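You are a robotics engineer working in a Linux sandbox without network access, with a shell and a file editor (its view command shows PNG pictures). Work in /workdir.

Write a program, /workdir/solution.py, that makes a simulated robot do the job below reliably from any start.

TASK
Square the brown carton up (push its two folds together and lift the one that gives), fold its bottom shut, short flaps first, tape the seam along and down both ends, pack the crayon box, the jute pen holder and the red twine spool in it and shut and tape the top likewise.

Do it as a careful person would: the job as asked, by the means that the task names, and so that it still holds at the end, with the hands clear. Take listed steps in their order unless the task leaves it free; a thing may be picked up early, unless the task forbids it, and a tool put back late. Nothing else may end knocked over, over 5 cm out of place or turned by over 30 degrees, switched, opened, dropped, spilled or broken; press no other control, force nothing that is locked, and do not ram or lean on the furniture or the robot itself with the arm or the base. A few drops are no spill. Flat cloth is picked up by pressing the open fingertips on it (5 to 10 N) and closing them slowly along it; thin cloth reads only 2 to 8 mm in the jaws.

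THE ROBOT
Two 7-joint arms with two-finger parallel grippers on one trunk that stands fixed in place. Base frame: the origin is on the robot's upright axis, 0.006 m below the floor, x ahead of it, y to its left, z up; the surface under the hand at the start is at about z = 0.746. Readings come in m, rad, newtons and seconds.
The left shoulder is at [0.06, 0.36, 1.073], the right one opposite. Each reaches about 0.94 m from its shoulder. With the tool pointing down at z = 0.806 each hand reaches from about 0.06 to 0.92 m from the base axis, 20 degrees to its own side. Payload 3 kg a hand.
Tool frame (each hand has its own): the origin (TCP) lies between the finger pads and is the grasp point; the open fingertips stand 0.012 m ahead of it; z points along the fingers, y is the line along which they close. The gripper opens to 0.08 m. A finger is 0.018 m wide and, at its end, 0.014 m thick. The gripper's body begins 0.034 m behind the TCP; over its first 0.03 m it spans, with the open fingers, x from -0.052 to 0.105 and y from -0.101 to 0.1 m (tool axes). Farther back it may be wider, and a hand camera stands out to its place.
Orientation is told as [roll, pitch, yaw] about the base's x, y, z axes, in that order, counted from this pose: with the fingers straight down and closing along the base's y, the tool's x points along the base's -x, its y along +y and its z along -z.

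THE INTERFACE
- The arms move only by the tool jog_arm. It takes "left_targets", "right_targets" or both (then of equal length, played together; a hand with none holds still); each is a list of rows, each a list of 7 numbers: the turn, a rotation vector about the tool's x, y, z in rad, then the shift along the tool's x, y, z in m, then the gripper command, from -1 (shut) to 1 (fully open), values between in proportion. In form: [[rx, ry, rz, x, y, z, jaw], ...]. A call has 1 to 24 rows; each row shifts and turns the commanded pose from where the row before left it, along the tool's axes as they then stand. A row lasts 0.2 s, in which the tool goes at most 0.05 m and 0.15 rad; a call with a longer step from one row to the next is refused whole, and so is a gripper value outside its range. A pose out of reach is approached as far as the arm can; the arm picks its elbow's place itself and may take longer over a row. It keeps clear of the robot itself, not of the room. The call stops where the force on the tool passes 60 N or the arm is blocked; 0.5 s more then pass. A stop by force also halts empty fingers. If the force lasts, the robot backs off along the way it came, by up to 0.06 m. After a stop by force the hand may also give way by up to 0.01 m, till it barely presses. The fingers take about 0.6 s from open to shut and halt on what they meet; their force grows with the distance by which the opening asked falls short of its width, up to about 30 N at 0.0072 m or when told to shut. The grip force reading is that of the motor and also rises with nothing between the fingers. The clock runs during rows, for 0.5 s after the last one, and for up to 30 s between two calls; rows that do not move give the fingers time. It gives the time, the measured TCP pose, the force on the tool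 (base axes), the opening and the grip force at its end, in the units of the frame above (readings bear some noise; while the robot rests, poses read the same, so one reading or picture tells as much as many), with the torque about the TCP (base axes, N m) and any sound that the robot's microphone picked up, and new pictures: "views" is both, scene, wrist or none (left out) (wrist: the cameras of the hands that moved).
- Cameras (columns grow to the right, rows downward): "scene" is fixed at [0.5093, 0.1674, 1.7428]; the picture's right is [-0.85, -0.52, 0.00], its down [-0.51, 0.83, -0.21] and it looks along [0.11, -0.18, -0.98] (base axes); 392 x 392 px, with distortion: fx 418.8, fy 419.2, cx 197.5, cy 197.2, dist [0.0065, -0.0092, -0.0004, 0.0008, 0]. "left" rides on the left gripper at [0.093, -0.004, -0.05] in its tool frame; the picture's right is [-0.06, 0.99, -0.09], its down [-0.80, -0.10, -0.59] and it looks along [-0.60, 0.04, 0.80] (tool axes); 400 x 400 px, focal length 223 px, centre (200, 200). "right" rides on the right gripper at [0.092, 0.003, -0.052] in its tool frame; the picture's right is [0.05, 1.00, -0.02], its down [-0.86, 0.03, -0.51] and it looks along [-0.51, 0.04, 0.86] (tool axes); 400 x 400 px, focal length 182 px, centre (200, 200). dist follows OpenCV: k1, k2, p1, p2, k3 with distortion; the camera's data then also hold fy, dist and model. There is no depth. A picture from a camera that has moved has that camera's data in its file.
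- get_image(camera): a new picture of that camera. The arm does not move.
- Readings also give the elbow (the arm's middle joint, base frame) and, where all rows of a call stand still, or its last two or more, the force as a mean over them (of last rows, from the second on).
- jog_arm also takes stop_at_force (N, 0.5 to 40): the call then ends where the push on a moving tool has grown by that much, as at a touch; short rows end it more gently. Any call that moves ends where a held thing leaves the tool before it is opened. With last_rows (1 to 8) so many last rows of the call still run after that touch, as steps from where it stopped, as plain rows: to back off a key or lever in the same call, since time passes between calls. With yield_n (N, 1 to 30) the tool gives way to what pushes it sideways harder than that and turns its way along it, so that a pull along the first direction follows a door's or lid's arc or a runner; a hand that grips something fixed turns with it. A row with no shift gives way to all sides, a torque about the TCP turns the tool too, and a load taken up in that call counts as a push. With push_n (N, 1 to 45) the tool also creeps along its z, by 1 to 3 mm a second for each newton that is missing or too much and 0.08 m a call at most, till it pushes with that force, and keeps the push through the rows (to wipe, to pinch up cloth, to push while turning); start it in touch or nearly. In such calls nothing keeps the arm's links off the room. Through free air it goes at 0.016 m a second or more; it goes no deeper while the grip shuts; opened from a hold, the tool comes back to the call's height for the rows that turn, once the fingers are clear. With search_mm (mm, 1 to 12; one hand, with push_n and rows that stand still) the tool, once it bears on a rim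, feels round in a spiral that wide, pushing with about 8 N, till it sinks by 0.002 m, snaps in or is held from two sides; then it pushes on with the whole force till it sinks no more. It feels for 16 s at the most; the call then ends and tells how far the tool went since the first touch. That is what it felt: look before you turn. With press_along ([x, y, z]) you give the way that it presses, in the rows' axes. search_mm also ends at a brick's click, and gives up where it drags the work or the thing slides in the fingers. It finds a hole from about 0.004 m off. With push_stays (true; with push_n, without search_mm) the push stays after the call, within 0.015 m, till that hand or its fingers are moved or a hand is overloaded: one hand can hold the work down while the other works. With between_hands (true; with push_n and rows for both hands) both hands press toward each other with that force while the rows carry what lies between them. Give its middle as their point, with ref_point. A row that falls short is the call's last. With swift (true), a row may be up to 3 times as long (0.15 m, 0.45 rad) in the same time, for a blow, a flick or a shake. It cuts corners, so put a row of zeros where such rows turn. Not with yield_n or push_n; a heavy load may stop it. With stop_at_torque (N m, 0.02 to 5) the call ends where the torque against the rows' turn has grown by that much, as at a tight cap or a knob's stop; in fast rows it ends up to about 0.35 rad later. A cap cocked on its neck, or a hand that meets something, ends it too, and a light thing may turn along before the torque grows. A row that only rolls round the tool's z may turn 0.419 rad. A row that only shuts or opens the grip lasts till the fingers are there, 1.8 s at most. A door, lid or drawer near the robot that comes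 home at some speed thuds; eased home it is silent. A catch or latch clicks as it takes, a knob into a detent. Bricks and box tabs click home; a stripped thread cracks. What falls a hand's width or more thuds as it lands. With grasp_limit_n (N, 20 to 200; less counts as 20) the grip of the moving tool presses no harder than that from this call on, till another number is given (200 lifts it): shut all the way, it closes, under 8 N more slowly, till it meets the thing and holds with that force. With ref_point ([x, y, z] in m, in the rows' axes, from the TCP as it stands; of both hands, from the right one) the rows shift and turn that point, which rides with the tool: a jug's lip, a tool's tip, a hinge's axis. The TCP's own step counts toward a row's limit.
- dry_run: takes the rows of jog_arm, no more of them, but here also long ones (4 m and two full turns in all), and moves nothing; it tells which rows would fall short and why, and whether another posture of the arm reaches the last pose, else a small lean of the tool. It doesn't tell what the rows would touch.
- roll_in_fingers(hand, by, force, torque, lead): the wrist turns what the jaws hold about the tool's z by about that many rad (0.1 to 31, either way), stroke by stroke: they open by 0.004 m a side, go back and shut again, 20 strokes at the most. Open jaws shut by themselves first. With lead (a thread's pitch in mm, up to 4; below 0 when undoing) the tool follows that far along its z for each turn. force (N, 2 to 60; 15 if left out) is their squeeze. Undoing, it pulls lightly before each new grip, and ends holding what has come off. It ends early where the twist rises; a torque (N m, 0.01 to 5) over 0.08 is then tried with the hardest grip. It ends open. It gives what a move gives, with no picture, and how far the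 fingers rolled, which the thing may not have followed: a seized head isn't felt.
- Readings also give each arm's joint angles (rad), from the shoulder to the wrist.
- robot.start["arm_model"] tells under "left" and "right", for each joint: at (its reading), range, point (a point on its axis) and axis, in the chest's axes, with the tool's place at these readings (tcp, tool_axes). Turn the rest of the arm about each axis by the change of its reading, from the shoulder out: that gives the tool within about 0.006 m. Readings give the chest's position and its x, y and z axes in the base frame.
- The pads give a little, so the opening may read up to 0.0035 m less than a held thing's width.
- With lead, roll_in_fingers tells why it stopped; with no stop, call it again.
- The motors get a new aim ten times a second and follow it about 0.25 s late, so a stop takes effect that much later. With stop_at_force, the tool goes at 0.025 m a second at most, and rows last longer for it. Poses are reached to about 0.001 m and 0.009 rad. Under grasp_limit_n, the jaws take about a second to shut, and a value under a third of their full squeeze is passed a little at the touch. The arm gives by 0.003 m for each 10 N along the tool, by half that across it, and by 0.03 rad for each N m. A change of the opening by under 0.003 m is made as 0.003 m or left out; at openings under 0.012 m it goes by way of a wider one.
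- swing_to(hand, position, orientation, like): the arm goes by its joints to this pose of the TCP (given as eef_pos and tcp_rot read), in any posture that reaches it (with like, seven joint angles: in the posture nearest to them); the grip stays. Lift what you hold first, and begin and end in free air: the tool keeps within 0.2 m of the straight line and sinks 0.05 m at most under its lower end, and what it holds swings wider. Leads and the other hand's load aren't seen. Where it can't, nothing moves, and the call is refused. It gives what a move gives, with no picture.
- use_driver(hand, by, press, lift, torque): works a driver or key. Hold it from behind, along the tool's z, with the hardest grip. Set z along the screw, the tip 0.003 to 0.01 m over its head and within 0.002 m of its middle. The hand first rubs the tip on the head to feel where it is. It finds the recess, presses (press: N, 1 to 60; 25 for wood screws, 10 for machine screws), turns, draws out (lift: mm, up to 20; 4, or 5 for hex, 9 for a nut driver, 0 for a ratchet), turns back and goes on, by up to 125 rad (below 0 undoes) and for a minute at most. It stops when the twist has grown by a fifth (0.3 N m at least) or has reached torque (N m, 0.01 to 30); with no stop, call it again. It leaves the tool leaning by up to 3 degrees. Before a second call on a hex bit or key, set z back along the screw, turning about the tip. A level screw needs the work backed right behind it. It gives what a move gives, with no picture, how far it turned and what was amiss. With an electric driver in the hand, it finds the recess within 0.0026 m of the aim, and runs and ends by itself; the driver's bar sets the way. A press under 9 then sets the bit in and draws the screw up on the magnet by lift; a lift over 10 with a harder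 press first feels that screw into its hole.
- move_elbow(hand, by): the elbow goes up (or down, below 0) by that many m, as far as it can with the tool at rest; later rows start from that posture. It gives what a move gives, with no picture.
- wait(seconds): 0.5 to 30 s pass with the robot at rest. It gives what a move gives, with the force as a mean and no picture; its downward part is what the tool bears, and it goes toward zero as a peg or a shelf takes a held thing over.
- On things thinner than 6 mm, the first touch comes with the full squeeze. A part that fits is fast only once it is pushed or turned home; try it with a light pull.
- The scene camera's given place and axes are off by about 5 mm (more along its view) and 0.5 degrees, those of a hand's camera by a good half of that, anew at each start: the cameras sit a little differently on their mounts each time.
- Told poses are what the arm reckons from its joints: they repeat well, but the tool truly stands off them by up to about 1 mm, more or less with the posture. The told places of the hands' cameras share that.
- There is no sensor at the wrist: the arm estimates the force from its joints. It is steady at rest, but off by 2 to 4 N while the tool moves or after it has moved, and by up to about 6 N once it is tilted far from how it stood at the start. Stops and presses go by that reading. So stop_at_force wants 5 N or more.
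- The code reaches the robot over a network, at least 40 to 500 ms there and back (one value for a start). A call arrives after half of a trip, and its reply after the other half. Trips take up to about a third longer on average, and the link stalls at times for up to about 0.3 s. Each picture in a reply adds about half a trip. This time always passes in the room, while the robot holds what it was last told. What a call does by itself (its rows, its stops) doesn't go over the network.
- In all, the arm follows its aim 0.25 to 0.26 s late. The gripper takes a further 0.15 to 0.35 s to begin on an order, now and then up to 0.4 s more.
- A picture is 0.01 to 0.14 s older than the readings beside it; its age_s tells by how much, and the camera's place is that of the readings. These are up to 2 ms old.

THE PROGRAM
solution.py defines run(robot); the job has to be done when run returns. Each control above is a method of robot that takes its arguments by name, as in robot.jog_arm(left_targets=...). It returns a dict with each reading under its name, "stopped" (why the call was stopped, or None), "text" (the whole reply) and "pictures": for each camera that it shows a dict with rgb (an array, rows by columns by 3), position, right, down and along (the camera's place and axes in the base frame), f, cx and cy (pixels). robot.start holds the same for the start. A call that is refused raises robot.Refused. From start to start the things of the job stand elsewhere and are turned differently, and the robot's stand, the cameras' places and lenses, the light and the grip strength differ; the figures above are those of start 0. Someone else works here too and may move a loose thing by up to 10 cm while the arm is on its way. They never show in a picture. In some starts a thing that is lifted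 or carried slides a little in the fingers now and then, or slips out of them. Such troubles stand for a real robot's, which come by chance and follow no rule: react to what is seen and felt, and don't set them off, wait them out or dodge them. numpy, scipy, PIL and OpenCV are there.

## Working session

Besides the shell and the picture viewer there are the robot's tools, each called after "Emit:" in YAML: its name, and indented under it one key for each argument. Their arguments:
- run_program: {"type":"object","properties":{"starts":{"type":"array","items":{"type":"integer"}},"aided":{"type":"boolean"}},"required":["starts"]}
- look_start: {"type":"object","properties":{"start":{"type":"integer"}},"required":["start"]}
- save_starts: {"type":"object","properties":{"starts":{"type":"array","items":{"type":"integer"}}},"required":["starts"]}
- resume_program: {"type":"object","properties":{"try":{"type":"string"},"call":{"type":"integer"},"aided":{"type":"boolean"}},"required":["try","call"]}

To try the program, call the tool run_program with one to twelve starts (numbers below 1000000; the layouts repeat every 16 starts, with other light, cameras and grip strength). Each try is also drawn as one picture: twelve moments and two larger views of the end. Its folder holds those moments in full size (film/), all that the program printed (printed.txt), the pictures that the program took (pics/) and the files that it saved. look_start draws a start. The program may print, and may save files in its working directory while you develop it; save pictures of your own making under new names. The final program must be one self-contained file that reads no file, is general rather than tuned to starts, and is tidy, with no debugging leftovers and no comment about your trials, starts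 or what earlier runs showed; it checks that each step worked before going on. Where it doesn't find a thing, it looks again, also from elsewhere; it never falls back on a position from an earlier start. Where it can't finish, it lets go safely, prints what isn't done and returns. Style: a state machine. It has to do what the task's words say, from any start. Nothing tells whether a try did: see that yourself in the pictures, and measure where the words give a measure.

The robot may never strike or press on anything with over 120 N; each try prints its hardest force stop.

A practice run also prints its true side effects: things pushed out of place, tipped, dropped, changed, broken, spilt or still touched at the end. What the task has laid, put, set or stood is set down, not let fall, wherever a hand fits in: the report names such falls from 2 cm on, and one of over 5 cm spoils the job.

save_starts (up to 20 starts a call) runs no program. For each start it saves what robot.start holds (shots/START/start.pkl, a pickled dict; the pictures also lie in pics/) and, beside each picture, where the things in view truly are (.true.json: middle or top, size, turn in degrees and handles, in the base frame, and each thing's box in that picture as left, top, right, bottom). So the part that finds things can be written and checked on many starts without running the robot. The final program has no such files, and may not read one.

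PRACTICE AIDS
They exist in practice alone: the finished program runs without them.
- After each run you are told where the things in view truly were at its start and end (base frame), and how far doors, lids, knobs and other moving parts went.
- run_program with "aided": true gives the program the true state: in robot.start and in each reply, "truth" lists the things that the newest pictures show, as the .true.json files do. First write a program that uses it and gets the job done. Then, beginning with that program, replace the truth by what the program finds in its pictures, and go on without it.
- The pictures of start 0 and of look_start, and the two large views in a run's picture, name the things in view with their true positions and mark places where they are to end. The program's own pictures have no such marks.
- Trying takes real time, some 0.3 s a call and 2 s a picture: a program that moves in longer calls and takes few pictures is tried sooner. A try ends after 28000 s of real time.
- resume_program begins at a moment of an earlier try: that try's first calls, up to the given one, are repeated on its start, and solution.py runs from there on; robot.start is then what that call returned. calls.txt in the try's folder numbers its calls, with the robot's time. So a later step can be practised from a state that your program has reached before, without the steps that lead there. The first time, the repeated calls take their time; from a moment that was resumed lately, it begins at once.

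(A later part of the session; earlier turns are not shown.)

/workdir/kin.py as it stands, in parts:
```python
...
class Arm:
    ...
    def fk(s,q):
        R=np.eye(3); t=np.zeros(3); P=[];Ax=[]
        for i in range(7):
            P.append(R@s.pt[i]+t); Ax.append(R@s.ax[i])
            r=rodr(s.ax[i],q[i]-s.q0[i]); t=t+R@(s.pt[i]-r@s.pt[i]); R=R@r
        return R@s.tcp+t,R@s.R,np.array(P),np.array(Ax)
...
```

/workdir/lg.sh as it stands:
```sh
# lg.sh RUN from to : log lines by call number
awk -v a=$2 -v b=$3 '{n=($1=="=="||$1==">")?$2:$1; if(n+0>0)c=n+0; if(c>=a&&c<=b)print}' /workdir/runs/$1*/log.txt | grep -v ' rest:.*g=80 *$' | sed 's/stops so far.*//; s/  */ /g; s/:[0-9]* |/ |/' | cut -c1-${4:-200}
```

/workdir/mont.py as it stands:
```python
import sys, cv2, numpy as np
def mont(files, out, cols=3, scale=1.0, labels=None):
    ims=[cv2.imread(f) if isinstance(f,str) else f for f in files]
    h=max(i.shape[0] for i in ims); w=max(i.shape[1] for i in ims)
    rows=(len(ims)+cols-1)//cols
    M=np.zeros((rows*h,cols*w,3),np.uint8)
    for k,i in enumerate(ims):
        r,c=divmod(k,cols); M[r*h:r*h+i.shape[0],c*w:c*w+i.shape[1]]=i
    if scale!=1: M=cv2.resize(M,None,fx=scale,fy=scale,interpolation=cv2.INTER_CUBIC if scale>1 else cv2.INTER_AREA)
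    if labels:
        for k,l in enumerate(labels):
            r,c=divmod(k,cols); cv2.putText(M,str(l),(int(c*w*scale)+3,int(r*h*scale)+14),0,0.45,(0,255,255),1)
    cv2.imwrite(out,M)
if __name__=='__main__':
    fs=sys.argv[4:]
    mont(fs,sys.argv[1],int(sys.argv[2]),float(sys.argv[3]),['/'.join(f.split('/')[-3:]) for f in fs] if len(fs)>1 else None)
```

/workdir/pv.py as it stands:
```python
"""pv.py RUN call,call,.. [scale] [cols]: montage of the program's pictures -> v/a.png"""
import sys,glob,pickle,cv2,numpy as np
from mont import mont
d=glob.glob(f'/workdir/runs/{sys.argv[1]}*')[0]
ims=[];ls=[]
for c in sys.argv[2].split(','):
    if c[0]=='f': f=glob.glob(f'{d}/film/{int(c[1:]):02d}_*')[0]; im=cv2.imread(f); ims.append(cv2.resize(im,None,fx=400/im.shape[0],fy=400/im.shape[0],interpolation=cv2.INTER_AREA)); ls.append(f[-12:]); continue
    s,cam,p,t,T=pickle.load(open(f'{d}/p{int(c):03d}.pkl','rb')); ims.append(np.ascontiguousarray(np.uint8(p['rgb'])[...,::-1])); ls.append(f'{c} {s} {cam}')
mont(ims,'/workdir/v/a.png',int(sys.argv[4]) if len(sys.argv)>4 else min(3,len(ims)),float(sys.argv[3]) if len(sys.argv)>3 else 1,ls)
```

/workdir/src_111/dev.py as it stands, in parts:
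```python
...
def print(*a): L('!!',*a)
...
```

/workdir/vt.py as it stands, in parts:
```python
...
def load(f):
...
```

```bash
cd /workdir && python3 pv.py 111_start151 207,438 1.25 4; cat tv.py | head -30
```

```text
import sys,glob,pickle,cv2,re,numpy as np
from mont import mont
ims=[];ls=[]
for d in sorted(sum((glob.glob(f'runs/{r}*') for r in sys.argv[1].split(',')),[])):
    for n in re.findall(r'> (\d+) tape_contrast',open(d+'/log.txt').read()):
        for k in map(int,sys.argv[2].split(',')):
            s,cam,p,t,T=pickle.load(open(f'{d}/p{int(n)-k:03d}.pkl','rb')); im=np.uint8(p['rgb'])[40:360,40:360,::-1]
            ims.append(np.uint8(255*(im/255)**.7)); ls.append(f'{d[5:]} {n}')
mont(ims,'v/a.png',4,float(sys.argv[3]) if len(sys.argv)>3 else 1.2,ls)
```

View /workdir/v/a.png

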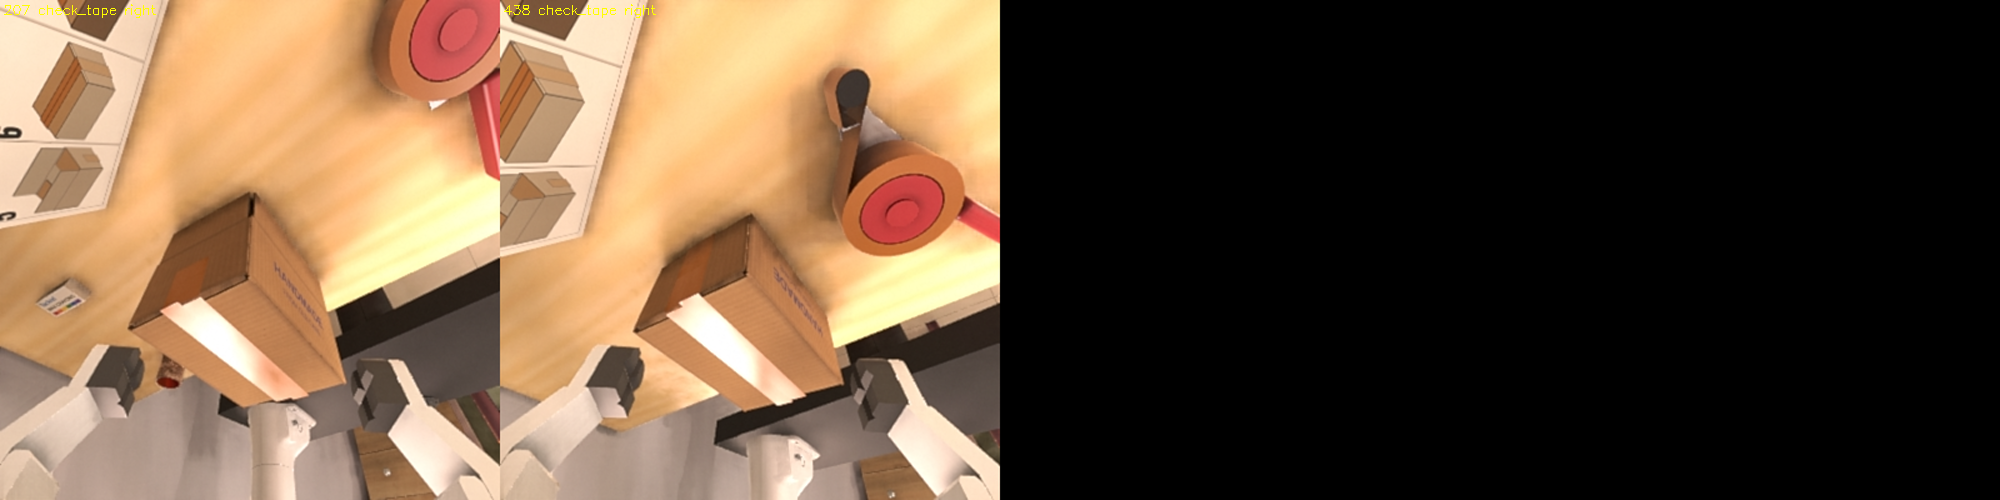

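```bash
cd /workdir && sed -n 185,276p src/g_job.py; sed -n 180,375p src/f_room.py
```

```text
        return self.slide

    # Picking and placing

    def clearance(self, points, thing):
        return np.minimum(self.room.clearance(points, thing), self.carton.distance(points) if self.carton else 1)

    def hand_clearance(self, pose, thing):
        wrist, (centres, radii) = pose.at(z=-WRIST), hand_balls(pose)
        forearm = self.carton.distance(self.room.forearm(thing.hand, wrist)) - 0.08 if self.carton else 1
        return min(*(self.clearance(centres, thing) - radii), self.room.wrist_room(wrist), forearm)

    def choose_grip(self, thing, grips):
        """The grip, if any, that has room and comes most easily to the thing's hand."""
        def cost(grip):
            pose = carried(thing.place, grip)
            return 30 * max(0.015 - self.hand_clearance(pose, thing), 0) + (twist(thing.hand, pose.axes) / 250) ** 2 + grip.axes[2, 2]

        for grip in sorted(grips, key=cost):
            pose = carried(thing.place, grip)
            if self.hand_clearance(pose, thing) < -0.015:
                break
            if self.room.stretch(thing.hand, pose.at(z=-WRIST)) < 0.8 and self.hands.reaches(thing.hand, pose.shifted(0.22 * Z), pose):
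                return grip
        return None

    def approach(self, thing, grips):
        """Brings the hand to just above a thing, looking at it twice on the way, and gives the grip out of grips()."""
        hands, seen = self.hands, True
        for _ in range(4):
            grip = seen and self.choose_grip(thing, grips())
            if not grip:
                break
            hands.one(thing.hand, carried(thing.place, grip).shifted(0.22 * Z))
            hands.raise_elbow(thing.hand)
            hands.trail.clear()
            for height in (0.13, 0.05):
                was = thing.place
                hands.one(thing.hand, carried(was, grip).shifted(height * Z), step=0.025)
                seen = self.see_thing(thing)
                if not (seen and was.near(thing.place, 0.02, 15)):
                    break
            else:
                return grip
            hands.retrace()
        self.lost = self.lost or thing
        raise Setback(f"the {thing.name} is " + ("out of reach" if seen else "not where it was seen"))

    def take(self, thing, grips=None):
        hands, hand, grip = self.hands, thing.hand, self.approach(thing, grips or thing.grips)
        pose = carried(thing.place, grip)
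        if hands.one(hand, pose.shifted(0.04 * Z), pose, step=0.005, stop_at_force=8):
            self.lost = self.lost or thing
            raise Setback(f"the fingers met something on the way down to the {thing.name}")
        excess = hands.grip(hand, 0, grasp_limit_n=thing.squeeze) - thing.width
        if not -0.008 < excess < 0.008 + 0.03 * abs(grip.axes[2, 1]):  # a slanting grip is wider
            raise Setback(f"the fingers did not get the {thing.name}")
        self.held = thing
        return grip

    def put(self, pose, place, deeper=0.002):
        """Lowers what is held to a pose of the hand, or until it stands, and leaves it at that place."""
        hands, thing, hand = self.hands, self.held, self.held.hand
        if self.lost_hold():
            raise Setback(f"the {thing.name} has slipped out")
        hands.one(hand, pose.shifted(0.02 * Z, 0), step=0.02)
        hands.one(hand, pose.shifted(-deeper * Z, 0), step=0.003, stop_at_force=8)
        hands.grip(hand, hands.pose(hand).gap + 0.014)
        hands.trail.clear()
        self.held, thing.place = None, place
        if abs(pose.axes[2, 1]) > 0.3:  # a finger is under it
            hands.one(hand, hands.aim[hand].shifted(-0.08 * pose.axes[:, 2]), step=0.008)
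        hands.one(hand, hands.aim[hand].shifted(0.2 * Z), step=0.025)

    def park(self, thing, place=None):
        """Carries a thing out of the way, or to a place, as low as the others allow, and sets it down."""
        def merit(lift):
            steps = [step.moved(z=lift) for step in way]
            return min(0, *(self.hand_clearance(carried(step, grip), thing) for step in steps),
                       *(self.clearance(thing.hull(step), thing).min() - 0.012 for step in steps)) - 0.02 * lift

        self.make_way(thing.hand)
        grip = self.take(thing)
        place = place or self.room.parking(thing, grip)
        before, after = (twist(thing.hand, end.axes @ grip.axes) for end in (thing.place, place))
        way = [thing.place, *thing.place.way_to(Place(place.point, thing.place.yaw + after - before))]
        lift = max((0.085 if thing is self.room.gun else 0.02, 0.09, 0.15, 0.22, 0.29), key=merit)
        self.hands.one(thing.hand, *(carried(step, grip).shifted(lift * Z, 0) for step in way), step=0.025)
        self.put(carried(way[-1], grip), way[-1])

    # Squaring the carton and turning it

def carried(place, grip):
    return Frame(place.world(grip.point), place.axes @ grip.axes, grip.gap)


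def twist(hand, axes):
    """By how many degrees a hand that points down is turned from where it is most at ease."""
    return wrap(bearing(axes[:, 0]) - HANDS[hand] * 110)


def hand_balls(pose):
    """Balls that cover a hand: their middles in the base frame, and their radii."""
    balls = [(0, y, z, 0.024) for y in np.linspace(-0.08, 0.08, 7) for z in (-0.056, -0.09)]
    balls += [(0, side * (pose.gap / 2 + y), z, 0.01) for side in (-1, 1) for y, z in ((0.006, 0.003), (0.017, -0.024))]
    balls += [(0.09, 0, -0.063, 0.022), (-0.04, 0, -0.06, 0.02), (0, 0, -0.15, 0.05), (0, 0, -0.22, 0.055)]
    balls = np.array(balls)
    return pose.world(balls[:, :3]), balls[:, 3]


def beyond(place, points, x0, y0, x1, y1):
    """The distance of points from an oblong that is given in a frame."""
    local = place.local(points)[..., :2]
    return np.linalg.norm(local - np.clip(local, (x0, y0), (x1, y1)), axis=-1)


class Room:
    """Where everything stands, and where there is room."""

    SHOULDERS = {"left": vec(0.06, 0.36, 1.073), "right": vec(0.06, -0.36, 1.073)}

    def __init__(self):
        self.table = self.leaflet = self.flat = self.work = self.rolling = None
        self.backed = HANDS["left"]
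        self.gun, self.box, self.spool, self.holder = Gun(), CrayonBox(), Spool(), Holder()
        self.loose = [self.gun, self.spool, self.holder, self.box]

    @property
    def goods(self):
        """What is still to be packed, in order."""
        return [thing for thing in (self.box, self.spool, self.holder) if thing in self.loose]

    def set_height(self, z):
        for place in (self.table, self.leaflet, self.flat, *(thing.place for thing in self.loose)):
            place.point[2] = z

    def from_leaflet(self, points):
        x, y, z = np.moveaxis(self.leaflet.local(points), -1, 0)
        face = (z * LEAFLET_LEAN - x * LEAFLET_TOP) / np.hypot(LEAFLET_LEAN, LEAFLET_TOP)
        return np.max([face, np.abs(y) - LEAFLET_HALF, x - LEAFLET_DEPTH, z - LEAFLET_TOP], 0)

    def from_rim(self, points):
        x, y, _ = np.moveaxis(self.table.local(points), -1, 0)
        return np.minimum(x, TABLE_HALF - np.abs(y))

    def from_wall(self, points):
        """The distance from the wall along the table's left end, and from the window sill in front of it."""
        x, y, _ = np.moveaxis(self.table.local(points), -1, 0)
        return TABLE_HALF - y - SILL * (x < 0.05)

    def wrist_room(self, points):
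        """What is left between the wall and the widest part of a wrist at these points."""
        return self.from_wall(points) - 0.13

    def from_thing(self, thing, points):
        discs = thing.cover()
        aside = np.linalg.norm(points[..., None, :2] - discs[:, :2], axis=-1) - discs[:, 2]
        return np.maximum(aside, points[..., None, 2] - self.table.point[2] - discs[:, 3]).min(-1)

    def others(self, thing=None):
        return [other for other in self.loose if other.place and not (thing and other.name == thing.name)]

    def clearance(self, points, but=None):
        things = [self.from_thing(thing, points) for thing in self.others(but)]
        return np.min([self.from_leaflet(points), self.from_wall(points), *things], 0)

    def from_flat(self, points):
        return beyond(self.flat, points, -FLAT_DEPTH, -FLAT_HALF, FLAT_DEPTH, FLAT_HALF)

    def from_work(self, points, thing):
        """A thing's distance from where carton and hands pass low over the table, also to take the gun and the crayon box."""
        tall = thing is self.holder
        zones = [*product((self.work, self.rolling), [(-0.14, -0.24, 0.14, 0.21), (-0.05, -0.31, 0.08, 0.4 if tall else 0.3)]),
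                 *((low.place, (-0.05, -0.105, 0.05, 0.105)) for low in (self.gun, self.box) if tall and low in self.loose)]
        if thing is self.box:  # behind the carton, the forearm would come down on the flaps
            behind = 2 * self.rolling.point - self.forearm(thing.hand, self.rolling.point)
            zones.append((Place(behind, self.rolling.yaw), (0, -0.13, 0.16, 0.13)))
        for _, x, way in self.slides():
            zones += product(way, [(-FLAT_DEPTH, -FLAT_HALF, FLAT_DEPTH, FLAT_HALF), (x - 0.03, -0.255, x + 0.03, 0.255)])
        return np.min([beyond(place, points, *bounds) for place, bounds in zones], 0)

    def slides(self):
        """How the flat carton gets to where it is squared: which hands, at what x on its folds, through which places.

        While only one hand reaches, that one pushes it on, and steers it by pushing off the middle."""
        flat, goal = self.flat, self.squaring
        for _ in range(4):
            if all(self.stretch(hand, flat.at(FOLD_GRIP, side * 0.125, 0.22)) < 0.79 for hand, side in HANDS.items()):
                break
            hand, yaw = self.nearer_hand(flat.point), np.clip(goal.yaw - flat.yaw, -25, 25)
            way = [flat, *flat.way_to(flat.moved(yaw=yaw / 2).moved(y=-0.07 * HANDS[hand], yaw=yaw / 2))]
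            yield [hand], -HANDS[hand] * yaw / 280, way
            flat = way[-1]
        yield list(HANDS), FOLD_GRIP, [flat, *flat.way_to(goal)]

    @property
    def squaring(self):
        return self.rolling.moved(y=-0.035 * self.backed)

    def stretch(self, hand, points):
        return np.linalg.norm(points - self.SHOULDERS[hand], axis=-1)

    def within_reach(self, hand, pose):
        """A pose of a hand, drawn toward its shoulder if the arm is too short for it."""
        wrist = pose.at(z=-WRIST)
        return pose.shifted(max(self.stretch(hand, wrist) - 0.76, 0) * toward(bearing(self.SHOULDERS[hand] - wrist)))

    def forearm(self, hand, wrist):
        """Where the forearm ends beside a wrist."""
        return wrist + 0.088 * toward(bearing(self.SHOULDERS[hand] - wrist))

    def nearer_hand(self, point):
        return min(HANDS, key=lambda hand: self.stretch(hand, point))

    def lookout(self, hand, point):
        """The spot nearest to a point that a hand reaches above all that stands on the table."""
        spots = self.table.moved(0.25, z=0.31).world(square_grid(0.25, TABLE_HALF, 0.02))
        stretch = self.stretch(hand, spots + WRIST * Z)
        spots = spots[(self.wrist_room(spots) > 0.02) & (stretch > 0.38) & (stretch < 0.72)]
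        return spots[np.linalg.norm(spots - point, axis=1).argmin()]

    def bare_spot(self):
        """A hand, and a spot within its reach where it can touch the table."""
        spots = self.flat.world(square_grid(0.3, 0.45, 0.01))
        centres, radii = hand_balls(Frame(TIP * Z, DOWN, 0.02))
        free = np.min([(self.clearance(spots[:, None] + centres) - radii).min(1),
                       self.from_flat(spots) - 0.02, self.from_rim(spots) - 0.02], 0)
        merits = {hand: np.minimum(free, 0.04) - 10 * (self.stretch(hand, spots + 0.22 * Z) - 0.5) ** 4 for hand in HANDS}
        hand = max(HANDS, key=lambda hand: merits[hand].max())
        return hand, spots[merits[hand].argmax()]

    def choose_work_place(self):
        """The place and heading for the standing carton that leaves the arms and the tape gun most room.

        Rolling the carton over takes more width, and is done farther along the table if the wall is near."""
        spots = vec(0.57, -0.1, self.table.point[2]) + square_grid(0.2, 0.45, 0.005)
        choices = []
        for heading in range(-30, 21, 2):
            def at(*offset):
                return spots + turn(Z, heading) @ offset

            wants = [(self.from_rim(spots), 0.125), (self.from_rim(at(0, 0.15, 0)), 0.02), (self.from_rim(at(0, -0.22, 0)), 0.02),
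                     *((self.from_leaflet(at(*point)), 0.02) for point in
                       [(0.35, -0.034, 0.145), (0.35, -0.11, 0.145), (0.32, -0.29, 0.17),
                        (0.13, 0.15, 0), (0.13, -0.03, 0), (0.13, -0.22, 0), (0.09, -0.45, 0.07)]),
                     (self.from_wall(at(0.08, 0.45, 0)), 0), (self.from_thing(self.gun, spots), 0.17),
                     (np.linalg.norm(spots - self.gun.place.point, axis=1), 0.24),
                     (0.765, self.stretch("right", at(0.262, -0.2, 0.32))), (self.stretch("right", at(-0.28, -0.18, 0.2)), 0.295),
                     (0.77, self.stretch("left", at(-0.07, 0, 0.45))), (spots[:, 0], 0.38 + 0.43 * spots[:, 1] - 0.012 * heading),
                     (3 * self.stretch("right", at(-0.365, 0, 0.375)), 3 * 0.165)]
            cost = sum(np.maximum(need - have, 0) ** 2 for have, need in wants)
            cost += 0.005 * (np.sum((spots[:, :2] - (0.58, 0)) ** 2, 1) + (0.004 * heading) ** 2)
            choices.append((cost.min(), heading, spots[cost.argmin()]))
        _, heading, spot = min(choices)
        self.work = Place(spot, heading)
        self.rolling = Place(spot - max(0.045 - self.from_wall(self.work.at(0.08, 0.45)), 0) * self.table.left, heading)
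        for thing in self.goods:
            thing.hand = "left" if self.stretch("left", self.rolling.at(z=0.33)) < 0.74 else "right"

    def in_the_way(self, thing):
        discs = thing.cover()
        points = np.column_stack([discs[:, :2], np.full(len(discs), self.table.point[2])])
        return (self.from_work(points, thing) - discs[:, 2]).min() < 0

    def parking(self, thing, *grips):
        """The nearest place for a thing that is off the work and leaves room for the hand in these poses."""
        spots = self.table.at(0.25) + square_grid(0.25, TABLE_HALF, 0.015) @ self.table.axes.T
        discs = np.array([*thing.discs(), *((*grip.point[:2], 0.016, 0) for grip in grips)])
        yaws = range(-60, 61, 10) if thing is self.gun else thing.place.yaw + np.arange(0, 360, 15)
        choices = []
        for yaw in yaws:
            points = spots[:, None] + (discs[:, :3] * (1, 1, 0)) @ turn(Z, yaw).T
            wants = [(self.from_work(points, thing), 0.015, 3), (self.from_rim(points), 0.02, 3),
                     (self.clearance(points, thing), 0.035, 3), (self.clearance(points, thing), 0.08, 0.1)]
            cost = sum(weight * np.maximum(need - (have - discs[:, 2]).min(1), 0) for have, need, weight in wants)
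            cost += 0.02 * np.linalg.norm(spots - thing.place.point, axis=1) + 0.00002 * abs(wrap(yaw - thing.place.yaw))
            for grip in grips:
                balls, radii = hand_balls(grip)
                cost += 3 * np.maximum(radii + 0.005 - self.clearance(spots[:, None] + balls @ turn(Z, yaw).T, thing), 0).max(1)
                wrists = spots + turn(Z, yaw) @ grip.at(z=-WRIST)
                stretch = self.stretch(thing.hand, wrists + 0.09 * Z)
                cost += np.maximum([stretch - 0.7, 0.33 - stretch, 0.015 - self.wrist_room(wrists)], 0).sum(0)
                cost += 0.001 * max(abs(twist(thing.hand, turn(Z, yaw) @ grip.axes)) - (120 if thing is self.gun else 80), 0)
            choices.append((cost.min(), yaw, spots[cost.argmin()]))
        _, yaw, spot = min(choices)
        return Place(spot, yaw)
```

```bash
cd /workdir && bash lg.sh 111_start121 250 275 170; grep -l "leant" runs/1[01]*/log.txt runs/09[89]*/log.txt; grep -h "leant" runs/1[01]*/log.txt runs/09[89]*/log.txt | cut -c1-220
```

```text
 250 spread | l 472,167,859 F=0,1,7 g=60 | r 446,-87,859 e=0,-1,2 r=0 F=0,-7,7 g=60 
 251 spread | l 469,145,999 F=0,-2,-1 g=60 | r 448,-65,998 F=0,-2,0 g=60 
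 > 256 fitted 0.45 along 459,41,742/-5.2 (3, 0, -48, -48) skew -2 moved 0,1
== 256 pack t=502 
 257 make_way | r 350,-270,1080 F=-1,1,0 g=80 
 259 approach | l 705,257,986 F=-1,-2,2 g=72 
 261 approach | l 705,256,896 F=0,-1,2 g=72 
 > 262 find crayon box 0.42 674,240,742/27.4
 > 262 find crayon box 0.42 674,240,742/27.4
 > 262 polish 674,240,742/27.2 [48.6 25.2 22.9]
 263 approach | l 704,255,816 F=0,-2,0 g=72 
 > 264 find crayon box 0.36 674,240,742/27.2
 > 264 find crayon box 0.36 674,240,742/27.2
 > 264 polish 676,241,742/27.1 [47.8 24. 25.1]
 265 take | l 706,255,765 F=1,-3,2 g=72 the left forearm leant on something, up to 7 N
!! pack: the left forearm leant on something, up to 7 N
 266 retrace | l 703,254,816 F=0,-1,0 g=72 the left forearm leant on something, up to 4 N
 267 retrace | l 705,258,895 F=1,-2,0 g=72 
 268 retrace | l 705,258,985 F=0,-1,1 g=72 
 269 let_go | l 705,258,985 F=0,-1,0 g=72 
 270 let_go | r 350,-270,1080 F=1,0,0 g=80 
== 270 recover t=525 
 > 275 fitted 0.45 along 458,40,742/-5.6 (0, 0, -45, -48) skew -2 moved -1,-1
== 275 pack t=530 
runs/107_start121/log.txt
runs/111_start121/log.txt
runs/098_start136/log.txt
  338 take:1232 | l 704,257,765 F=0,-2,2 g=48    the left forearm leant on something, up to 7 N
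!! pack: the left forearm leant on something, up to 7 N
  339 retrace:562 | l 705,256,766 F=2,-2,2 g=72    the left forearm leant on something, up to 5 N
  367 take:1232 | l 703,256,766 F=1,-2,1 g=48    the left forearm leant on something, up to 6 N
!! pack: the left forearm leant on something, up to 6 N
  368 retrace:562 | l 703,255,766 F=0,-2,2 g=70    the left forearm leant on something, up to 4 N
  388 take:1232 | l 702,256,766 F=0,0,2 g=48    the left forearm leant on something, up to 5 N
!! pack: the left forearm leant on something, up to 5 N
  389 retrace:562 | l 702,256,766 F=2,0,2 g=71    the left forearm leant on something, up to 4 N
  416 take:1229 | l 700,258,766 F=1,-2,2 g=71   LW=87 the left forearm leant on something, up to 10 N
!! pack: the left forearm leant on something, up to 10 N
  417 retrace:562 | l 701,256,815 F=1,-2,0 g=71    the left forearm leant on something, up to 8 N
  265 take:1243 | l 706,255,765 F=1,-3,2 g=72    the left forearm leant on something, up to 7 N
!! pack: the left forearm leant on something, up to 7 N
  266 retrace:563 | l 703,254,816 F=0,-1,0 g=72    the left forearm leant on something, up to 4 N
  386 put:1225 | r 510,-361,784 e=5,2,8 r=1 F=-2,1,-1 g=50  row 8 (right hand): the arm was blocked (forearm on somethin  the right forearm leant on something, up to 68 N
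  387 retrace:557 | r 504,-364,797 F=0,0,-2 g=50    the right forearm leant on something, up to 15 N
```

```bash
cd /workdir && cat jq.py | head -40; sed -n 1,155p src/e_hands.py; sed -n 255,268p runs/111_start121/joints.txt | cut -c1-200
```

```text
import re,sys,glob
d=glob.glob('runs/'+sys.argv[1]+'*')[0]
L=open(d+'/log.txt').read().splitlines()
names={int(l.split()[0]):l for l in L if l.split() and l.split()[0].isdigit()}
n0=[n for n,v in names.items() if 'leave_seam' in v][0]
for l in open(d+'/joints.txt'):
    n=int(l.split()[0])
    if n0-1<=n<=n0+11: print(n,re.findall(r'\[.*?\]',l)[2],re.sub(' +',' ',names.get(n,'-'))[4:90])
class Setback(Exception):
    """A step did not go as it should."""


class Shortfall(Setback):
    """A hand did not get to its pose, though it met nothing."""


class Hands:
    """Moves the two hands through poses in the base frame and takes their pictures."""

    POSTURE = [0, 0, 0, 2.2, 0, 1.2, -0.5]

    def __init__(self, robot):
        self.robot, self.state = robot, robot.start
        self.aim = {hand: self.pose(hand) for hand in HANDS}
        self.mount_error = dict.fromkeys(HANDS, np.zeros(3))
        self.heard, self.trail = "", []

    def pose(self, hand, state=None):
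        state = state or self.state
        axes = Rotation.from_euler("xyz", state[hand + "_tcp_rot"]).as_matrix() @ DOWN
        return Frame(state[hand + "_eef_pos"], axes, state[hand + "_finger_gap"])

    def force(self, hand):
        return np.array(self.state[hand + "_wrist_force"])

    @staticmethod
    def row(start, end):
        spin = Rotation.from_matrix(start.axes.T @ end.axes).as_rotvec()
        jaw = 1 if end.gap is None else np.clip(2 * end.gap / OPEN - 1, -1, 1)
        return [*map(float, spin), *map(float, start.local(end.point)), float(jaw)]

    def steps(self, ways, step, spin):
        """Divides the hands' ways into equally many short steps."""
        poses = {hand: [self.aim[hand]] for hand in ways}
        for i in range(max(map(len, ways.values()))):
            legs = {hand: (poses[hand][-1], way[min(i, len(way) - 1)]) for hand, way in ways.items()}
            rows = {hand: np.array(self.row(*leg)) for hand, leg in legs.items()}
            count = 1 + int(max(max(np.linalg.norm(r[:3]) / spin, np.linalg.norm(r[3:6]) / step) for r in rows.values()))
            for hand, (start, end) in legs.items():
                poses[hand] += [Frame(start.world(rows[hand][3:6] * k),
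                                      start.axes @ Rotation.from_rotvec(rows[hand][:3] * k).as_matrix(),
                                      start.gap if end.gap is None else end.gap)
                                for k in np.arange(1, count + 1) / count]
        return poses

    def move(self, ways, step=0.04, spin=0.14, **options):
        """Runs the hands along their ways. With stop_at_force it tells whether they touched; other stops are setbacks."""
        for hand, way in ways.items():
            self.unwind(hand, way[0])
        poses = self.steps(ways, step, spin)
        for first in range(0, max(map(len, poses.values())) - 1, 24):
            part = {hand: poses[hand][first:first + 25] for hand in ways}
            rows = {hand + "_targets": [self.row(a, b) for a, b in zip(way, way[1:])] for hand, way in part.items()}
            self.state = self.robot.jog_arm(**rows, **options)
            lines = self.state["text"].splitlines()
            self.heard += " ".join(line for line in lines if line.startswith("heard"))
            stopped = self.state["stopped"] or next((line for line in lines if "leant on" in line), None)
            self.aim.update({hand: way[-1] for hand, way in part.items()})
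            astray = [hand for hand in ways if stopped or self.fell_short(hand)]
            for hand in HANDS if self.state["stopped"] else astray:
                self.aim[hand] = self.pose(hand).shifted(0, self.aim[hand].gap)
            for hand in astray:
                reached = np.argmin([np.linalg.norm(pose.point - self.aim[hand].point) for pose in part[hand]])
                part[hand] = part[hand][:reached + 1]
            self.trail.append(part)
            if stopped and "as much as was asked" in stopped:
                return True
            if astray:
                raise Setback(stopped) if stopped else Shortfall(f"the {astray[0]} hand fell short")
        return False

    def unwind(self, hand, goal):
        """Before a long roll, turns the wrist to the middle of its range, so that it goes the right way round."""
        now = self.aim[hand]
        first, last = (wrap(bearing(pose.axes[:, 0]) - HANDS[hand] * 130) for pose in (now, goal))
        if max(now.axes[2, 2], goal.axes[2, 2]) < -0.6 and first * last < -1 and abs(first - last) > 160:
            self.one(hand, Frame(now.point, turn(Z, -first) @ now.axes))

    def retrace(self):
        """Goes back along the way that the hands came since the trail was last cleared."""
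        trail, self.trail = self.trail, []
        for part in trail[::-1]:
            with suppress(Setback):
                self.move({hand: way[::-1] for hand, way in part.items()})
        self.trail = []

    def fell_short(self, hand):
        miss = np.array(self.row(self.pose(hand), self.aim[hand]))
        give = 0.007 + 0.0007 * np.linalg.norm(self.force(hand))
        return np.linalg.norm(miss[3:6]) > give or np.linalg.norm(miss[:3]) > 0.1

    def one(self, hand, *way, **options):
        return self.move({hand: way}, **options)

    def both(self, way_of, **options):
        """Moves both hands along way_of(side), side being 1 for the left hand and -1 for the right."""
        return self.move({hand: way_of(side) for hand, side in HANDS.items()}, **options)

    def grip(self, hand, gap, **options):
        """Opens or shuts the fingers and gives the opening that they reach."""
        self.one(hand, *[self.aim[hand].shifted(0, gap)] * 3, **options)
        return self.pose(hand).gap

    def reaches(self, hand, *way):
        rows = [self.row(a, b) for a, b in zip((self.aim[hand], *way), way)]
        return "fall short" not in self.robot.dry_run(**{hand + "_targets": rows})["text"]

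    def relax(self, hand, pose, posture=POSTURE):
        """Brings a hand that is in free air to a pose, with the arm as near as it gets to a posture."""
        angles = Rotation.from_matrix(pose.axes @ DOWN).as_euler("xyz")
        try:
            self.state = self.robot.swing_to(hand=hand, position=pose.point.tolist(), orientation=angles.tolist(),
                                             like=list(map(float, posture)))
        except self.robot.Refused:
            return
        self.aim[hand] = pose.shifted(0, self.aim[hand].gap)
        if self.fell_short(hand):
            self.aim[hand] = self.pose(hand).shifted(0, self.aim[hand].gap)

    def raise_elbow(self, hand):
        """Brings in an elbow that has swung out to the side."""
        with suppress(self.robot.Refused):
            self.state = self.robot.move_elbow(hand=hand, by=0.1)
            self.aim[hand] = self.pose(hand).shifted(0, self.aim[hand].gap)

    def roll_upper_arm(self, hand, least=-np.pi, most=np.pi):
        """Rolls the upper arm to within these angles (rad, outward), in short swings so that the hand hardly moves."""
        for _ in range(4):
            joints = np.array(self.state[hand + "_joint angles"])
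            lack = np.clip(joints[2], least, most) - joints[2]
            if abs(lack) > 0.1:
                self.relax(hand, self.aim[hand], joints + np.clip(lack, -0.35, 0.35) * vec(-0.8, 0, 1, 0, -0.5, 0, 0))

    def picture(self, camera):
        return self.robot.get_image(camera=camera)["pictures"][camera]

    def view(self, hand):
        return View(self.picture(hand), self.pose(hand), self.mount_error[hand])


def leaning(outward, lean, camera):
    """Fingers down, the wrist leaning toward `outward` by so many degrees."""
    return turn(np.cross(Z, outward), lean) @ tool_axes(-Z, camera)


def touching(axes, gap, point, normal, fingers=(-1, 1)):
    """The pose in which the given fingertips stand over a point and just touch the plane through it."""
    tips = np.array([(x, side * y, TIP) for side in fingers for x in (-0.009, 0.009)
                     for y in (gap / 2, gap / 2 + 0.014)]) @ axes.T
    middle = tips.mean(0)
    return Frame(point - middle + normal * ((middle - tips) @ normal).max(), axes, gap)


320 [0.545, 0.438, -0.164, 1.588, 0.162, 1.169, -2.112] [0.2449, 0.2639, 1.325] [0.38, -0.876, -0.093, 2.808, -0.038, 1.126, -0.431] [-0.114, -0.4381, 1.3389]
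321 [0.545, 0.433, -0.164, 1.595, 0.162, 1.162, -2.107] [0.2442, 0.2653, 1.3263] [0.38, -0.874, -0.094, 2.808, -0.038, 1.126, -0.431] [-0.113, -0.4381, 1.3391]
322 [0.567, 0.536, -0.183, 1.676, 0.201, 0.988, -2.142] [0.2628, 0.2491, 1.303] [0.38, -0.874, -0.094, 2.808, -0.038, 1.126, -0.431] [-0.113, -0.4381, 1.3391]
324 [0.543, 0.663, -0.147, 1.686, 0.22, 0.848, -2.159] [0.2881, 0.237, 1.272] [0.38, -0.874, -0.094, 2.808, -0.038, 1.126, -0.431] [-0.113, -0.4381, 1.3391]
326 [0.546, 0.756, -0.145, 1.674, 0.251, 0.773, -2.182] [0.3021, 0.227, 1.2472] [0.38, -0.874, -0.094, 2.808, -0.038, 1.126, -0.431] [-0.113, -0.4381, 1.3391]
327 [0.546, 0.754, -0.145, 1.674, 0.251, 0.773, -2.18] [0.3021, 0.227, 1.2472] [0.38, -0.874, -0.094, 2.808, -0.038, 1.126, -0.431] [-0.113, -0.4381, 1.3391]
328 [0.82, 0.002, -0.112, 2.265, 0.096, 0.834, -1.045] [0.1232, 0.3058, 1.389] [0.38, -0.874, -0.094, 2.806, -0.037, 1.126, -0.431] [-0.113, -0.4381, 1.3391]
329 [0.841, 0.311, -0.113, 2.335, 0.234, 0.457, -1.157] [0.1832, 0.2359, 1.3489] [0.38, -0.874, -0.094, 2.808, -0.038, 1.126, -0.431] [-0.113, -0.4381, 1.3391]
330 [0.831, 0.349, -0.098, 2.33, 0.246, 0.426, -1.169] [0.1911, 0.2289, 1.3421] [0.38, -0.874, -0.094, 2.808, -0.038, 1.126, -0.431] [-0.113, -0.4381, 1.3391]
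331 [0.829, 0.349, -0.098, 2.33, 0.246, 0.426, -1.169] [0.1911, 0.2289, 1.3421] [0.38, -0.874, -0.094, 2.808, -0.037, 1.126, -0.431] [-0.113, -0.4381, 1.3391]
332 [0.827, -0.044, -0.119, 2.239, 0.08, 0.899, -1.025] [0.113, 0.3169, 1.392] [0.38, -0.874, -0.094, 2.806, -0.037, 1.126, -0.431] [-0.113, -0.4381, 1.3391]
334 [0.604, -0.785, -0.115, 2.756, -0.052, 1.087, -0.442] [-0.0713, 0.4619, 1.354] [0.569, -0.661, 0.216, 2.672, 0.155, 1.035, -0.091] [-0.06, -0.4151, 1.372]
335 [0.504, -0.782, -0.028, 2.754, 0.021, 1.089, -0.508] [-0.083, 0.441, 1.355] [0.569, -0.663, 0.216, 2.672, 0.155, 1.035, -0.091] [-0.0599, -0.4161, 1.3721]
336 [0.504, -0.782, -0.028, 2.754, 0.021, 1.089, -0.508] [-0.083, 0.441, 1.355] [0.569, -0.66, 0.218, 2.67, 0.155, 1.035, -0.091] [-0.0589, -0.415, 1.3721]
```

```bash
cd /workdir && grep -E "^(259|260|261|263|265|266|27[6-9]|28[0-6]) " runs/111_start121/joints.txt | cut -c1-90; bash lg.sh 111_start121 275 290 150; python3 pv.py 111_start121 262,264 1.2 4; for r in runs/*_start{9,25,41,57,73,89,105,121,137}; do [ -f $r/log.txt ] && echo $r $(grep -A14 -m1 "== .* pack" $r/log.txt | grep -m1 take | cut -c1-60); done 2>/dev/null | tail -8
```

```text
259 [0.415, 0.349, -0.257, 1.878, -0.033, 0.796, -2.452] [0.2358, 0.305, 1.343] [0.38, -0.
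260 [0.417, 0.347, -0.258, 1.881, -0.035, 0.791, -2.447] [0.235, 0.3049, 1.3431] [0.38, -0
261 [0.415, 0.489, -0.253, 1.929, 0.009, 0.597, -2.456] [0.2689, 0.2911, 1.3142] [0.38, -0
263 [0.367, 0.641, -0.197, 1.92, 0.03, 0.449, -2.475] [0.303, 0.2839, 1.2778] [0.38, -0.87
265 [0.36, 0.757, -0.188, 1.876, 0.063, 0.375, -2.489] [0.3241, 0.2768, 1.247] [0.38, -0.8
266 [0.384, 0.642, -0.215, 1.913, 0.021, 0.468, -2.471] [0.3021, 0.2809, 1.2779] [0.38, -0
276 [0.496, -0.785, -0.016, 2.758, 0.031, 1.093, -0.49] [-0.0849, 0.4399, 1.3549] [0.377, 
278 [0.436, 0.349, -0.278, 1.881, -0.017, 0.789, -2.477] [0.235, 0.3029, 1.3429] [0.377, -
279 [0.436, 0.346, -0.278, 1.883, -0.017, 0.785, -2.475] [0.2338, 0.304, 1.343] [0.377, -0
280 [0.431, 0.49, -0.272, 1.923, 0.035, 0.607, -2.496] [0.2679, 0.2889, 1.3141] [0.377, -0
282 [0.393, 0.642, -0.223, 1.916, 0.051, 0.461, -2.491] [0.3008, 0.2799, 1.278] [0.377, -0
284 [0.386, 0.754, -0.213, 1.88, 0.086, 0.387, -2.505] [0.322, 0.2731, 1.2481] [0.377, -0.
285 [0.386, 0.754, -0.213, 1.88, 0.086, 0.387, -2.505] [0.321, 0.273, 1.2481] [0.377, -0.8
286 [0.942, 0.096, -0.197, 2.159, -0.356, 1.185, -0.738] [0.138, 0.2801, 1.3801] [0.377, -
 > 275 fitted 0.45 along 458,40,742/-5.6 (0, 0, -45, -48) skew -2 moved -1,-1
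== 275 pack t=530 
 276 make_way | r 350,-270,1080 F=1,0,0 g=80 
 278 approach | l 706,256,986 F=-1,-1,2 g=70 
 280 approach | l 706,257,898 F=-1,-1,2 g=70 
 > 281 find crayon box 0.45 674,240,742/28.0
 > 281 find crayon box 0.45 674,240,742/28.0
 > 281 polish 674,240,742/26.9 [48.4 25.2 23.4]
 282 approach | l 703,256,817 F=0,-1,1 g=70 
 > 283 find crayon box 0.36 673,240,742/27.8
 > 283 find crayon box 0.36 673,240,742/27.8
 > 283 polish 674,240,742/27.1 [48.5 24.3 24.3]
 284 take | l 704,256,767 F=-1,-1,3 g=70 
 285 take | l 704,256,767 F=-1,-2,2 g=48 
 286 pack | l 460,68,987 F=1,0,-1 g=48 
 287 put | l 462,68,810 F=-1,-1,2 g=48 
 288 put | l 461,68,790 F=-1,0,7 g=48 
 289 put | l 461,68,790 F=0,-2,2 g=62 
 290 put | l 461,68,988 F=-1,-1,0 g=62 
runs/087_start73 244 take:1180 | l 703,254,765 F=0,1,-1 g=72 FT=-51
runs/087_start89 256 take:1180 | l 721,268,764 F=-2,1,1 g=71
runs/101_start105 256 take:1215 | l 702,255,765 F=-1,0,-3 g=71
runs/106_start121
runs/107_start121 337 take:1229 | l 705,256,766 F=0,-2,2 g=72
runs/108_start121
runs/111_start121 265 take:1243 | l 706,255,765 F=1,-3,2 g=72 the left fo
runs/110_start137 266 take:1239 | l 704,254,766 F=0,0,0 g=72
```

View /workdir/v/a.png

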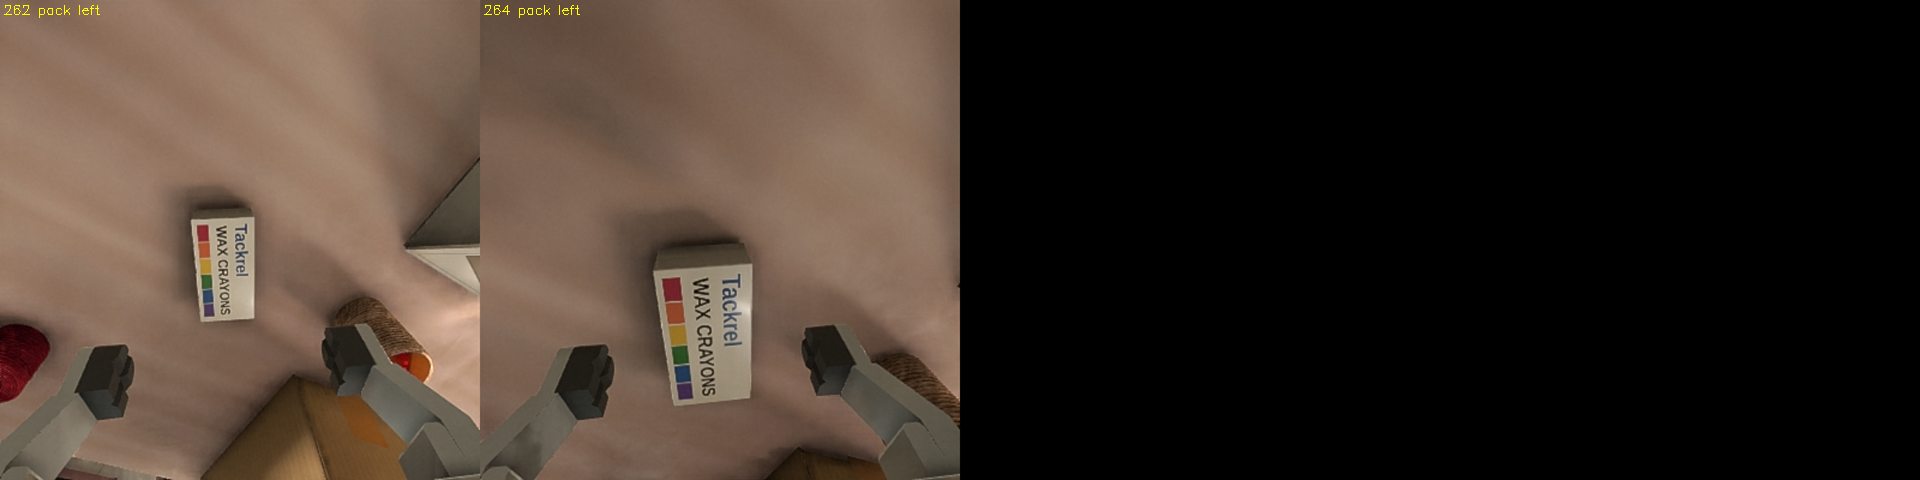

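```bash
cd /workdir && sed -n 1,60p kin.py; grep -n "LW" -B3 -A10 src/dev.py | head -60; grep -E "fitted" runs/107_start121/log.txt | tail -8; ls runs/107_start121/film | head -20
```

```text
import numpy as np, pickle
from scipy.spatial.transform import Rotation as Rot
def rodr(a,t):
    K=np.array([[0,-a[2],a[1]],[a[2],0,-a[0]],[-a[1],a[0],0]]); return np.eye(3)+np.sin(t)*K+(1-np.cos(t))*K@K
class Arm:
    def __init__(s,start,h):
        m=start['arm_model'][h]; c=np.array(start['chest position'])
        s.q0=np.array(m['at']); s.pt=np.array(m['point'])+c; s.ax=np.array(m['axis']); s.ax/=np.linalg.norm(s.ax,axis=1)[:,None]
        s.tcp=np.array(m['tcp'])+c; s.R=Rot.from_matrix(np.array(m['tool_axes']).T).as_matrix(); s.lo,s.hi=np.array(m['range']).T
        s.nom=np.array([0,0.2,0,2.2,0,1.2,-0.78])
    def fk(s,q):
        R=np.eye(3); t=np.zeros(3); P=[];Ax=[]
        for i in range(7):
            P.append(R@s.pt[i]+t); Ax.append(R@s.ax[i])
            r=rodr(s.ax[i],q[i]-s.q0[i]); t=t+R@(s.pt[i]-r@s.pt[i]); R=R@r
        return R@s.tcp+t,R@s.R,np.array(P),np.array(Ax)
    def ik(s,p,R,q,it=30,null=0.0):
        q=np.array(q,float)
        for k in range(it):
            p0,R0,P,Ax=s.fk(q); e=np.r_[p-p0,0.3*Rot.from_matrix(R@R0.T).as_rotvec()]
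            if np.linalg.norm(e)<2e-4 and k>0: break
            J=np.vstack([np.cross(Ax,p0-P).T,0.3*Ax.T]); Ji=J.T@np.linalg.inv(J@J.T+1e-4*np.eye(6))
            d0=Ji@e; sat=((q<=s.lo+1e-6)&(d0<0))|((q>=s.hi-1e-6)&(d0>0))
            if sat.any(): J[:,sat]=0; Ji=J.T@np.linalg.inv(J@J.T+1e-4*np.eye(6))
            dq=Ji@e+(np.eye(7)-Ji@J)@(s.nom-q)*(null if k==0 else 0)
            q=np.clip(q+dq*min(1,0.3/np.abs(dq).max()),s.lo,s.hi)
        return q,np.linalg.norm(e)
    def follow(s,q,p,R,null=0.0):
        p0,R0,_,_=s.fk(q); rv=Rot.from_matrix(R0.T@R).as_rotvec(); n=int(max(np.linalg.norm(p-p0)/0.04,np.linalg.norm(rv)/0.14))+1; worst=0
        for k in range(1,n+1):
            q,e=s.ik(p0+(p-p0)*k/n,R0@Rot.from_rotvec(rv*k/n).as_matrix(),q,null=null); worst=max(worst,e)
        return q,worst
  > 305 fitted 0.35 on end 497,47,742/13.6 (90, 90, 90, 90) skew 2 moved 2,-1 err 2,0
  > 320 fitted 0.49 along 460,42,742/12.0 (0, 0, 0, 3) skew -2 moved 1,1 err 0,1
  > 328 fitted 0.44 along 459,42,742/11.6 (0, 0, -48, -48) skew -3 moved -1,1 err -1,1
  > 349 fitted 0.41 along 460,43,742/12.6 (3, 0, -27, -51) skew -2 moved 1,0 err 0,2
  > 357 fitted 0.43 along 460,41,742/11.4 (3, 0, -51, -51) skew -3 moved 0,-2 err 0,0
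  > 378 fitted 0.42 along 460,41,742/11.4 (3, 0, -51, -51) skew -3 moved 0,1 err 0,1
  > 399 fitted 0.41 along 460,41,742/11.8 (3, 0, -27, -51) skew -3 moved 0,0 err 0,1
  > 407 fitted 0.44 along 460,42,742/12.1 (3, 0, -51, -54) skew -2 moved 0,1 err -1,1
00_0s.png
01_38s.png
02_67s.png
03_106s.png
04_135s.png
05_189s.png
06_237s.png
07_341s.png
08_421s.png
09_586s.png
10_687s.png
11_799s.png
```

```bash
cd /workdir && cat > t.py <<'E'
import pickle,numpy as np,glob
from kin import *
np.set_printoptions(precision=3,suppress=True)
st=pickle.load(open(sorted(glob.glob('shots/*/start.pkl'))[0],'rb'))
A=Arm(st,'left')
for q in ([0.36, 0.757, -0.188, 1.876, 0.063, 0.375, -2.489],[0.386, 0.754, -0.213, 1.88, 0.086, 0.387, -2.505]):
    p,R,P,Ax=A.fk(np.array(q)); print(p,R[:,2],R[:,0]); print(np.c_[P,Ax][3:])
E
python3 t.py; sed -n 66,116p src/f_room.py; grep -n "def distance" -A14 src/d_carton.py; grep -n "^WRIST\|WRIST =" src/*.py
```

```text
[0.706 0.255 0.766] [ 0.162  0.07  -0.984] [0.874 0.454 0.176]
[[ 0.324  0.277  1.247  0.219  0.967  0.128]
 [ 0.587  0.256  0.957 -0.507  0.     0.862]
 [ 0.587  0.256  0.957  0.166  0.981  0.097]
 [ 0.69   0.248  0.864 -0.162 -0.07   0.984]]
[0.704 0.256 0.767] [ 0.155  0.078 -0.985] [0.876 0.45  0.173]
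[[ 0.322  0.273  1.248  0.225  0.964  0.145]
 [ 0.586  0.254  0.959 -0.512 -0.009  0.859]
 [ 0.586  0.254  0.959  0.153  0.983  0.102]
 [ 0.689  0.248  0.866 -0.155 -0.078  0.985]]
            yield ToppledGun(self, spin, side)


class CrayonBox(Thing):
    name, period, sure = "crayon box", 180, 0.22
    sizes, slack, shape = (0.05, 0.025, 0.024), (0.004, 0.002, 0.002), staticmethod(box_shape)
    width = property(lambda self: 2 * self.sizes[1])

    def discs(self):
        return [(x, 0, 0.033, self.sizes[2]) for x in (-0.028, 0.028)]

    def grips(self, leans=LEANS, off_middle=0.0, depth=0.004):
        return [Frame((end * off_middle, 0, self.sizes[2] - depth), leaning(-end * X, lean, end * X), self.width + 0.022)
                for end in (1, -1) for lean in leans]

    def working_grips(self):
        """Near either end and leaning back over the box, as the hand has to lean to get down into the carton."""
        return self.grips([10], 0.033, 0)


class Round(Thing):
    width = property(lambda self: 2 * self.sizes[0])

    def discs(self):
        return [(0, 0, *self.sizes)]

    def grips(self, leans=LEANS):
        return [Frame((0, 0, self.sizes[1] - 0.01), leaning(-toward(yaw), lean, toward(yaw)), min(self.width + 0.022, OPEN))
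                for yaw in range(0, 360, 15) for lean in leans]

    def working_grips(self):
        return self.grips([self.lean])

    def tumbles(self):
        grip = Frame((0, 0, self.sizes[1] - 0.014), leaning(X, 45, X), OPEN)
        yield Toppled(self, lying_shape(*self.sizes, self.red), 0, [grip], self.width)


class Spool(Round):
    name, lean, sure, red = "twine spool", 26, 0.4, True
    sizes, slack, shape = (0.0245, 0.043), (0.0015, 0.0015), staticmethod(spool_shape)


class Holder(Round):
    name, lean, sure, red = "pen holder", -5, 0.33, False
    sizes, slack, shape = (0.028, 0.071), (0.003, 0.005), staticmethod(holder_shape)


class Toppled(Thing):
    """A thing that lies on the rim of its first disc, spun about it by so many degrees."""

54:    def distance(self, points):
55-        """How far points are from the nearest wall or flap."""
56-        panels = self.panels()
57-        offsets = self.place.local(points)[..., None, :] - panels[:, 0]
58-        for side in (panels[:, 1] - panels[:, 0], panels[:, 3] - panels[:, 0]):
59-            offsets -= side * np.clip((offsets * side).sum(-1) / (side * side).sum(-1), 0, 1)[..., None]
60-        return np.linalg.norm(offsets, axis=-1).min(-1)
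61-
62-    def hull(self):
63-        return self.place.world(self.panels().reshape(-1, 3))
64-
65-    def catches(self, point):
66-        """Whether what falls at this point goes into the carton, maybe down a spread flap."""
67-        return self.upright and (np.abs(self.place.local(point)[:2]) < (HALF_LENGTH, HALF_WIDTH + 0.06)).all()
68-
src/a_geom.py:14:OPEN, TIP, WRIST = 0.08, 0.012, 0.21
```

```bash
cd /workdir && cat src/dev.py | sed -n 1,85p | cut -c1-200 | grep -n "pickle" ; sed -n 1,12p vt.py | cut -c1-200
```

```text
4:import pickle, base64, zlib, traceback, sys, io
24:                pickle.dump((s.state,c,r['pictures'][c],t,dict(s.T)),open(f'p{s.n:03d}.pkl','wb'))
39:class _Un(pickle.Unpickler):
41:class _Pk(pickle.Pickler):
import pickle,glob,time,sys
exec(open('src/a_geom.py').read()+open('src/b_vision.py').read()+open('src/c_shapes.py').read())
from mont import mont
np.set_printoptions(precision=3,suppress=True,linewidth=170)
def cam(p): return np.array(p['position']),np.column_stack([p['right'],p['down'],p['along']])
def load(f):
    D=pickle.load(open(f,'rb')); V={}; r=D[0][3]; M={}
    for c in HANDS:
        o,Rc=cam(D[0][1][c]); M[c]=(Rc.T@(np.array(r[c+'_eef_pos'])-o),Rc.T@Rotation.from_euler('xyz',r[c+'_tcp_rot']).as_matrix()@DOWN)
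    for tag,P,T,r in D:
        for c,p in P.items():
            o,Rc=cam(p); v=View(p,None if c=='scene' else (o+Rc@M[c][0],Rc@M[c][1],0.04 if (tag,c)==('folds','left') else 0.08)); v.raw=p['rgb']; v.c=c; v.pic=p
```

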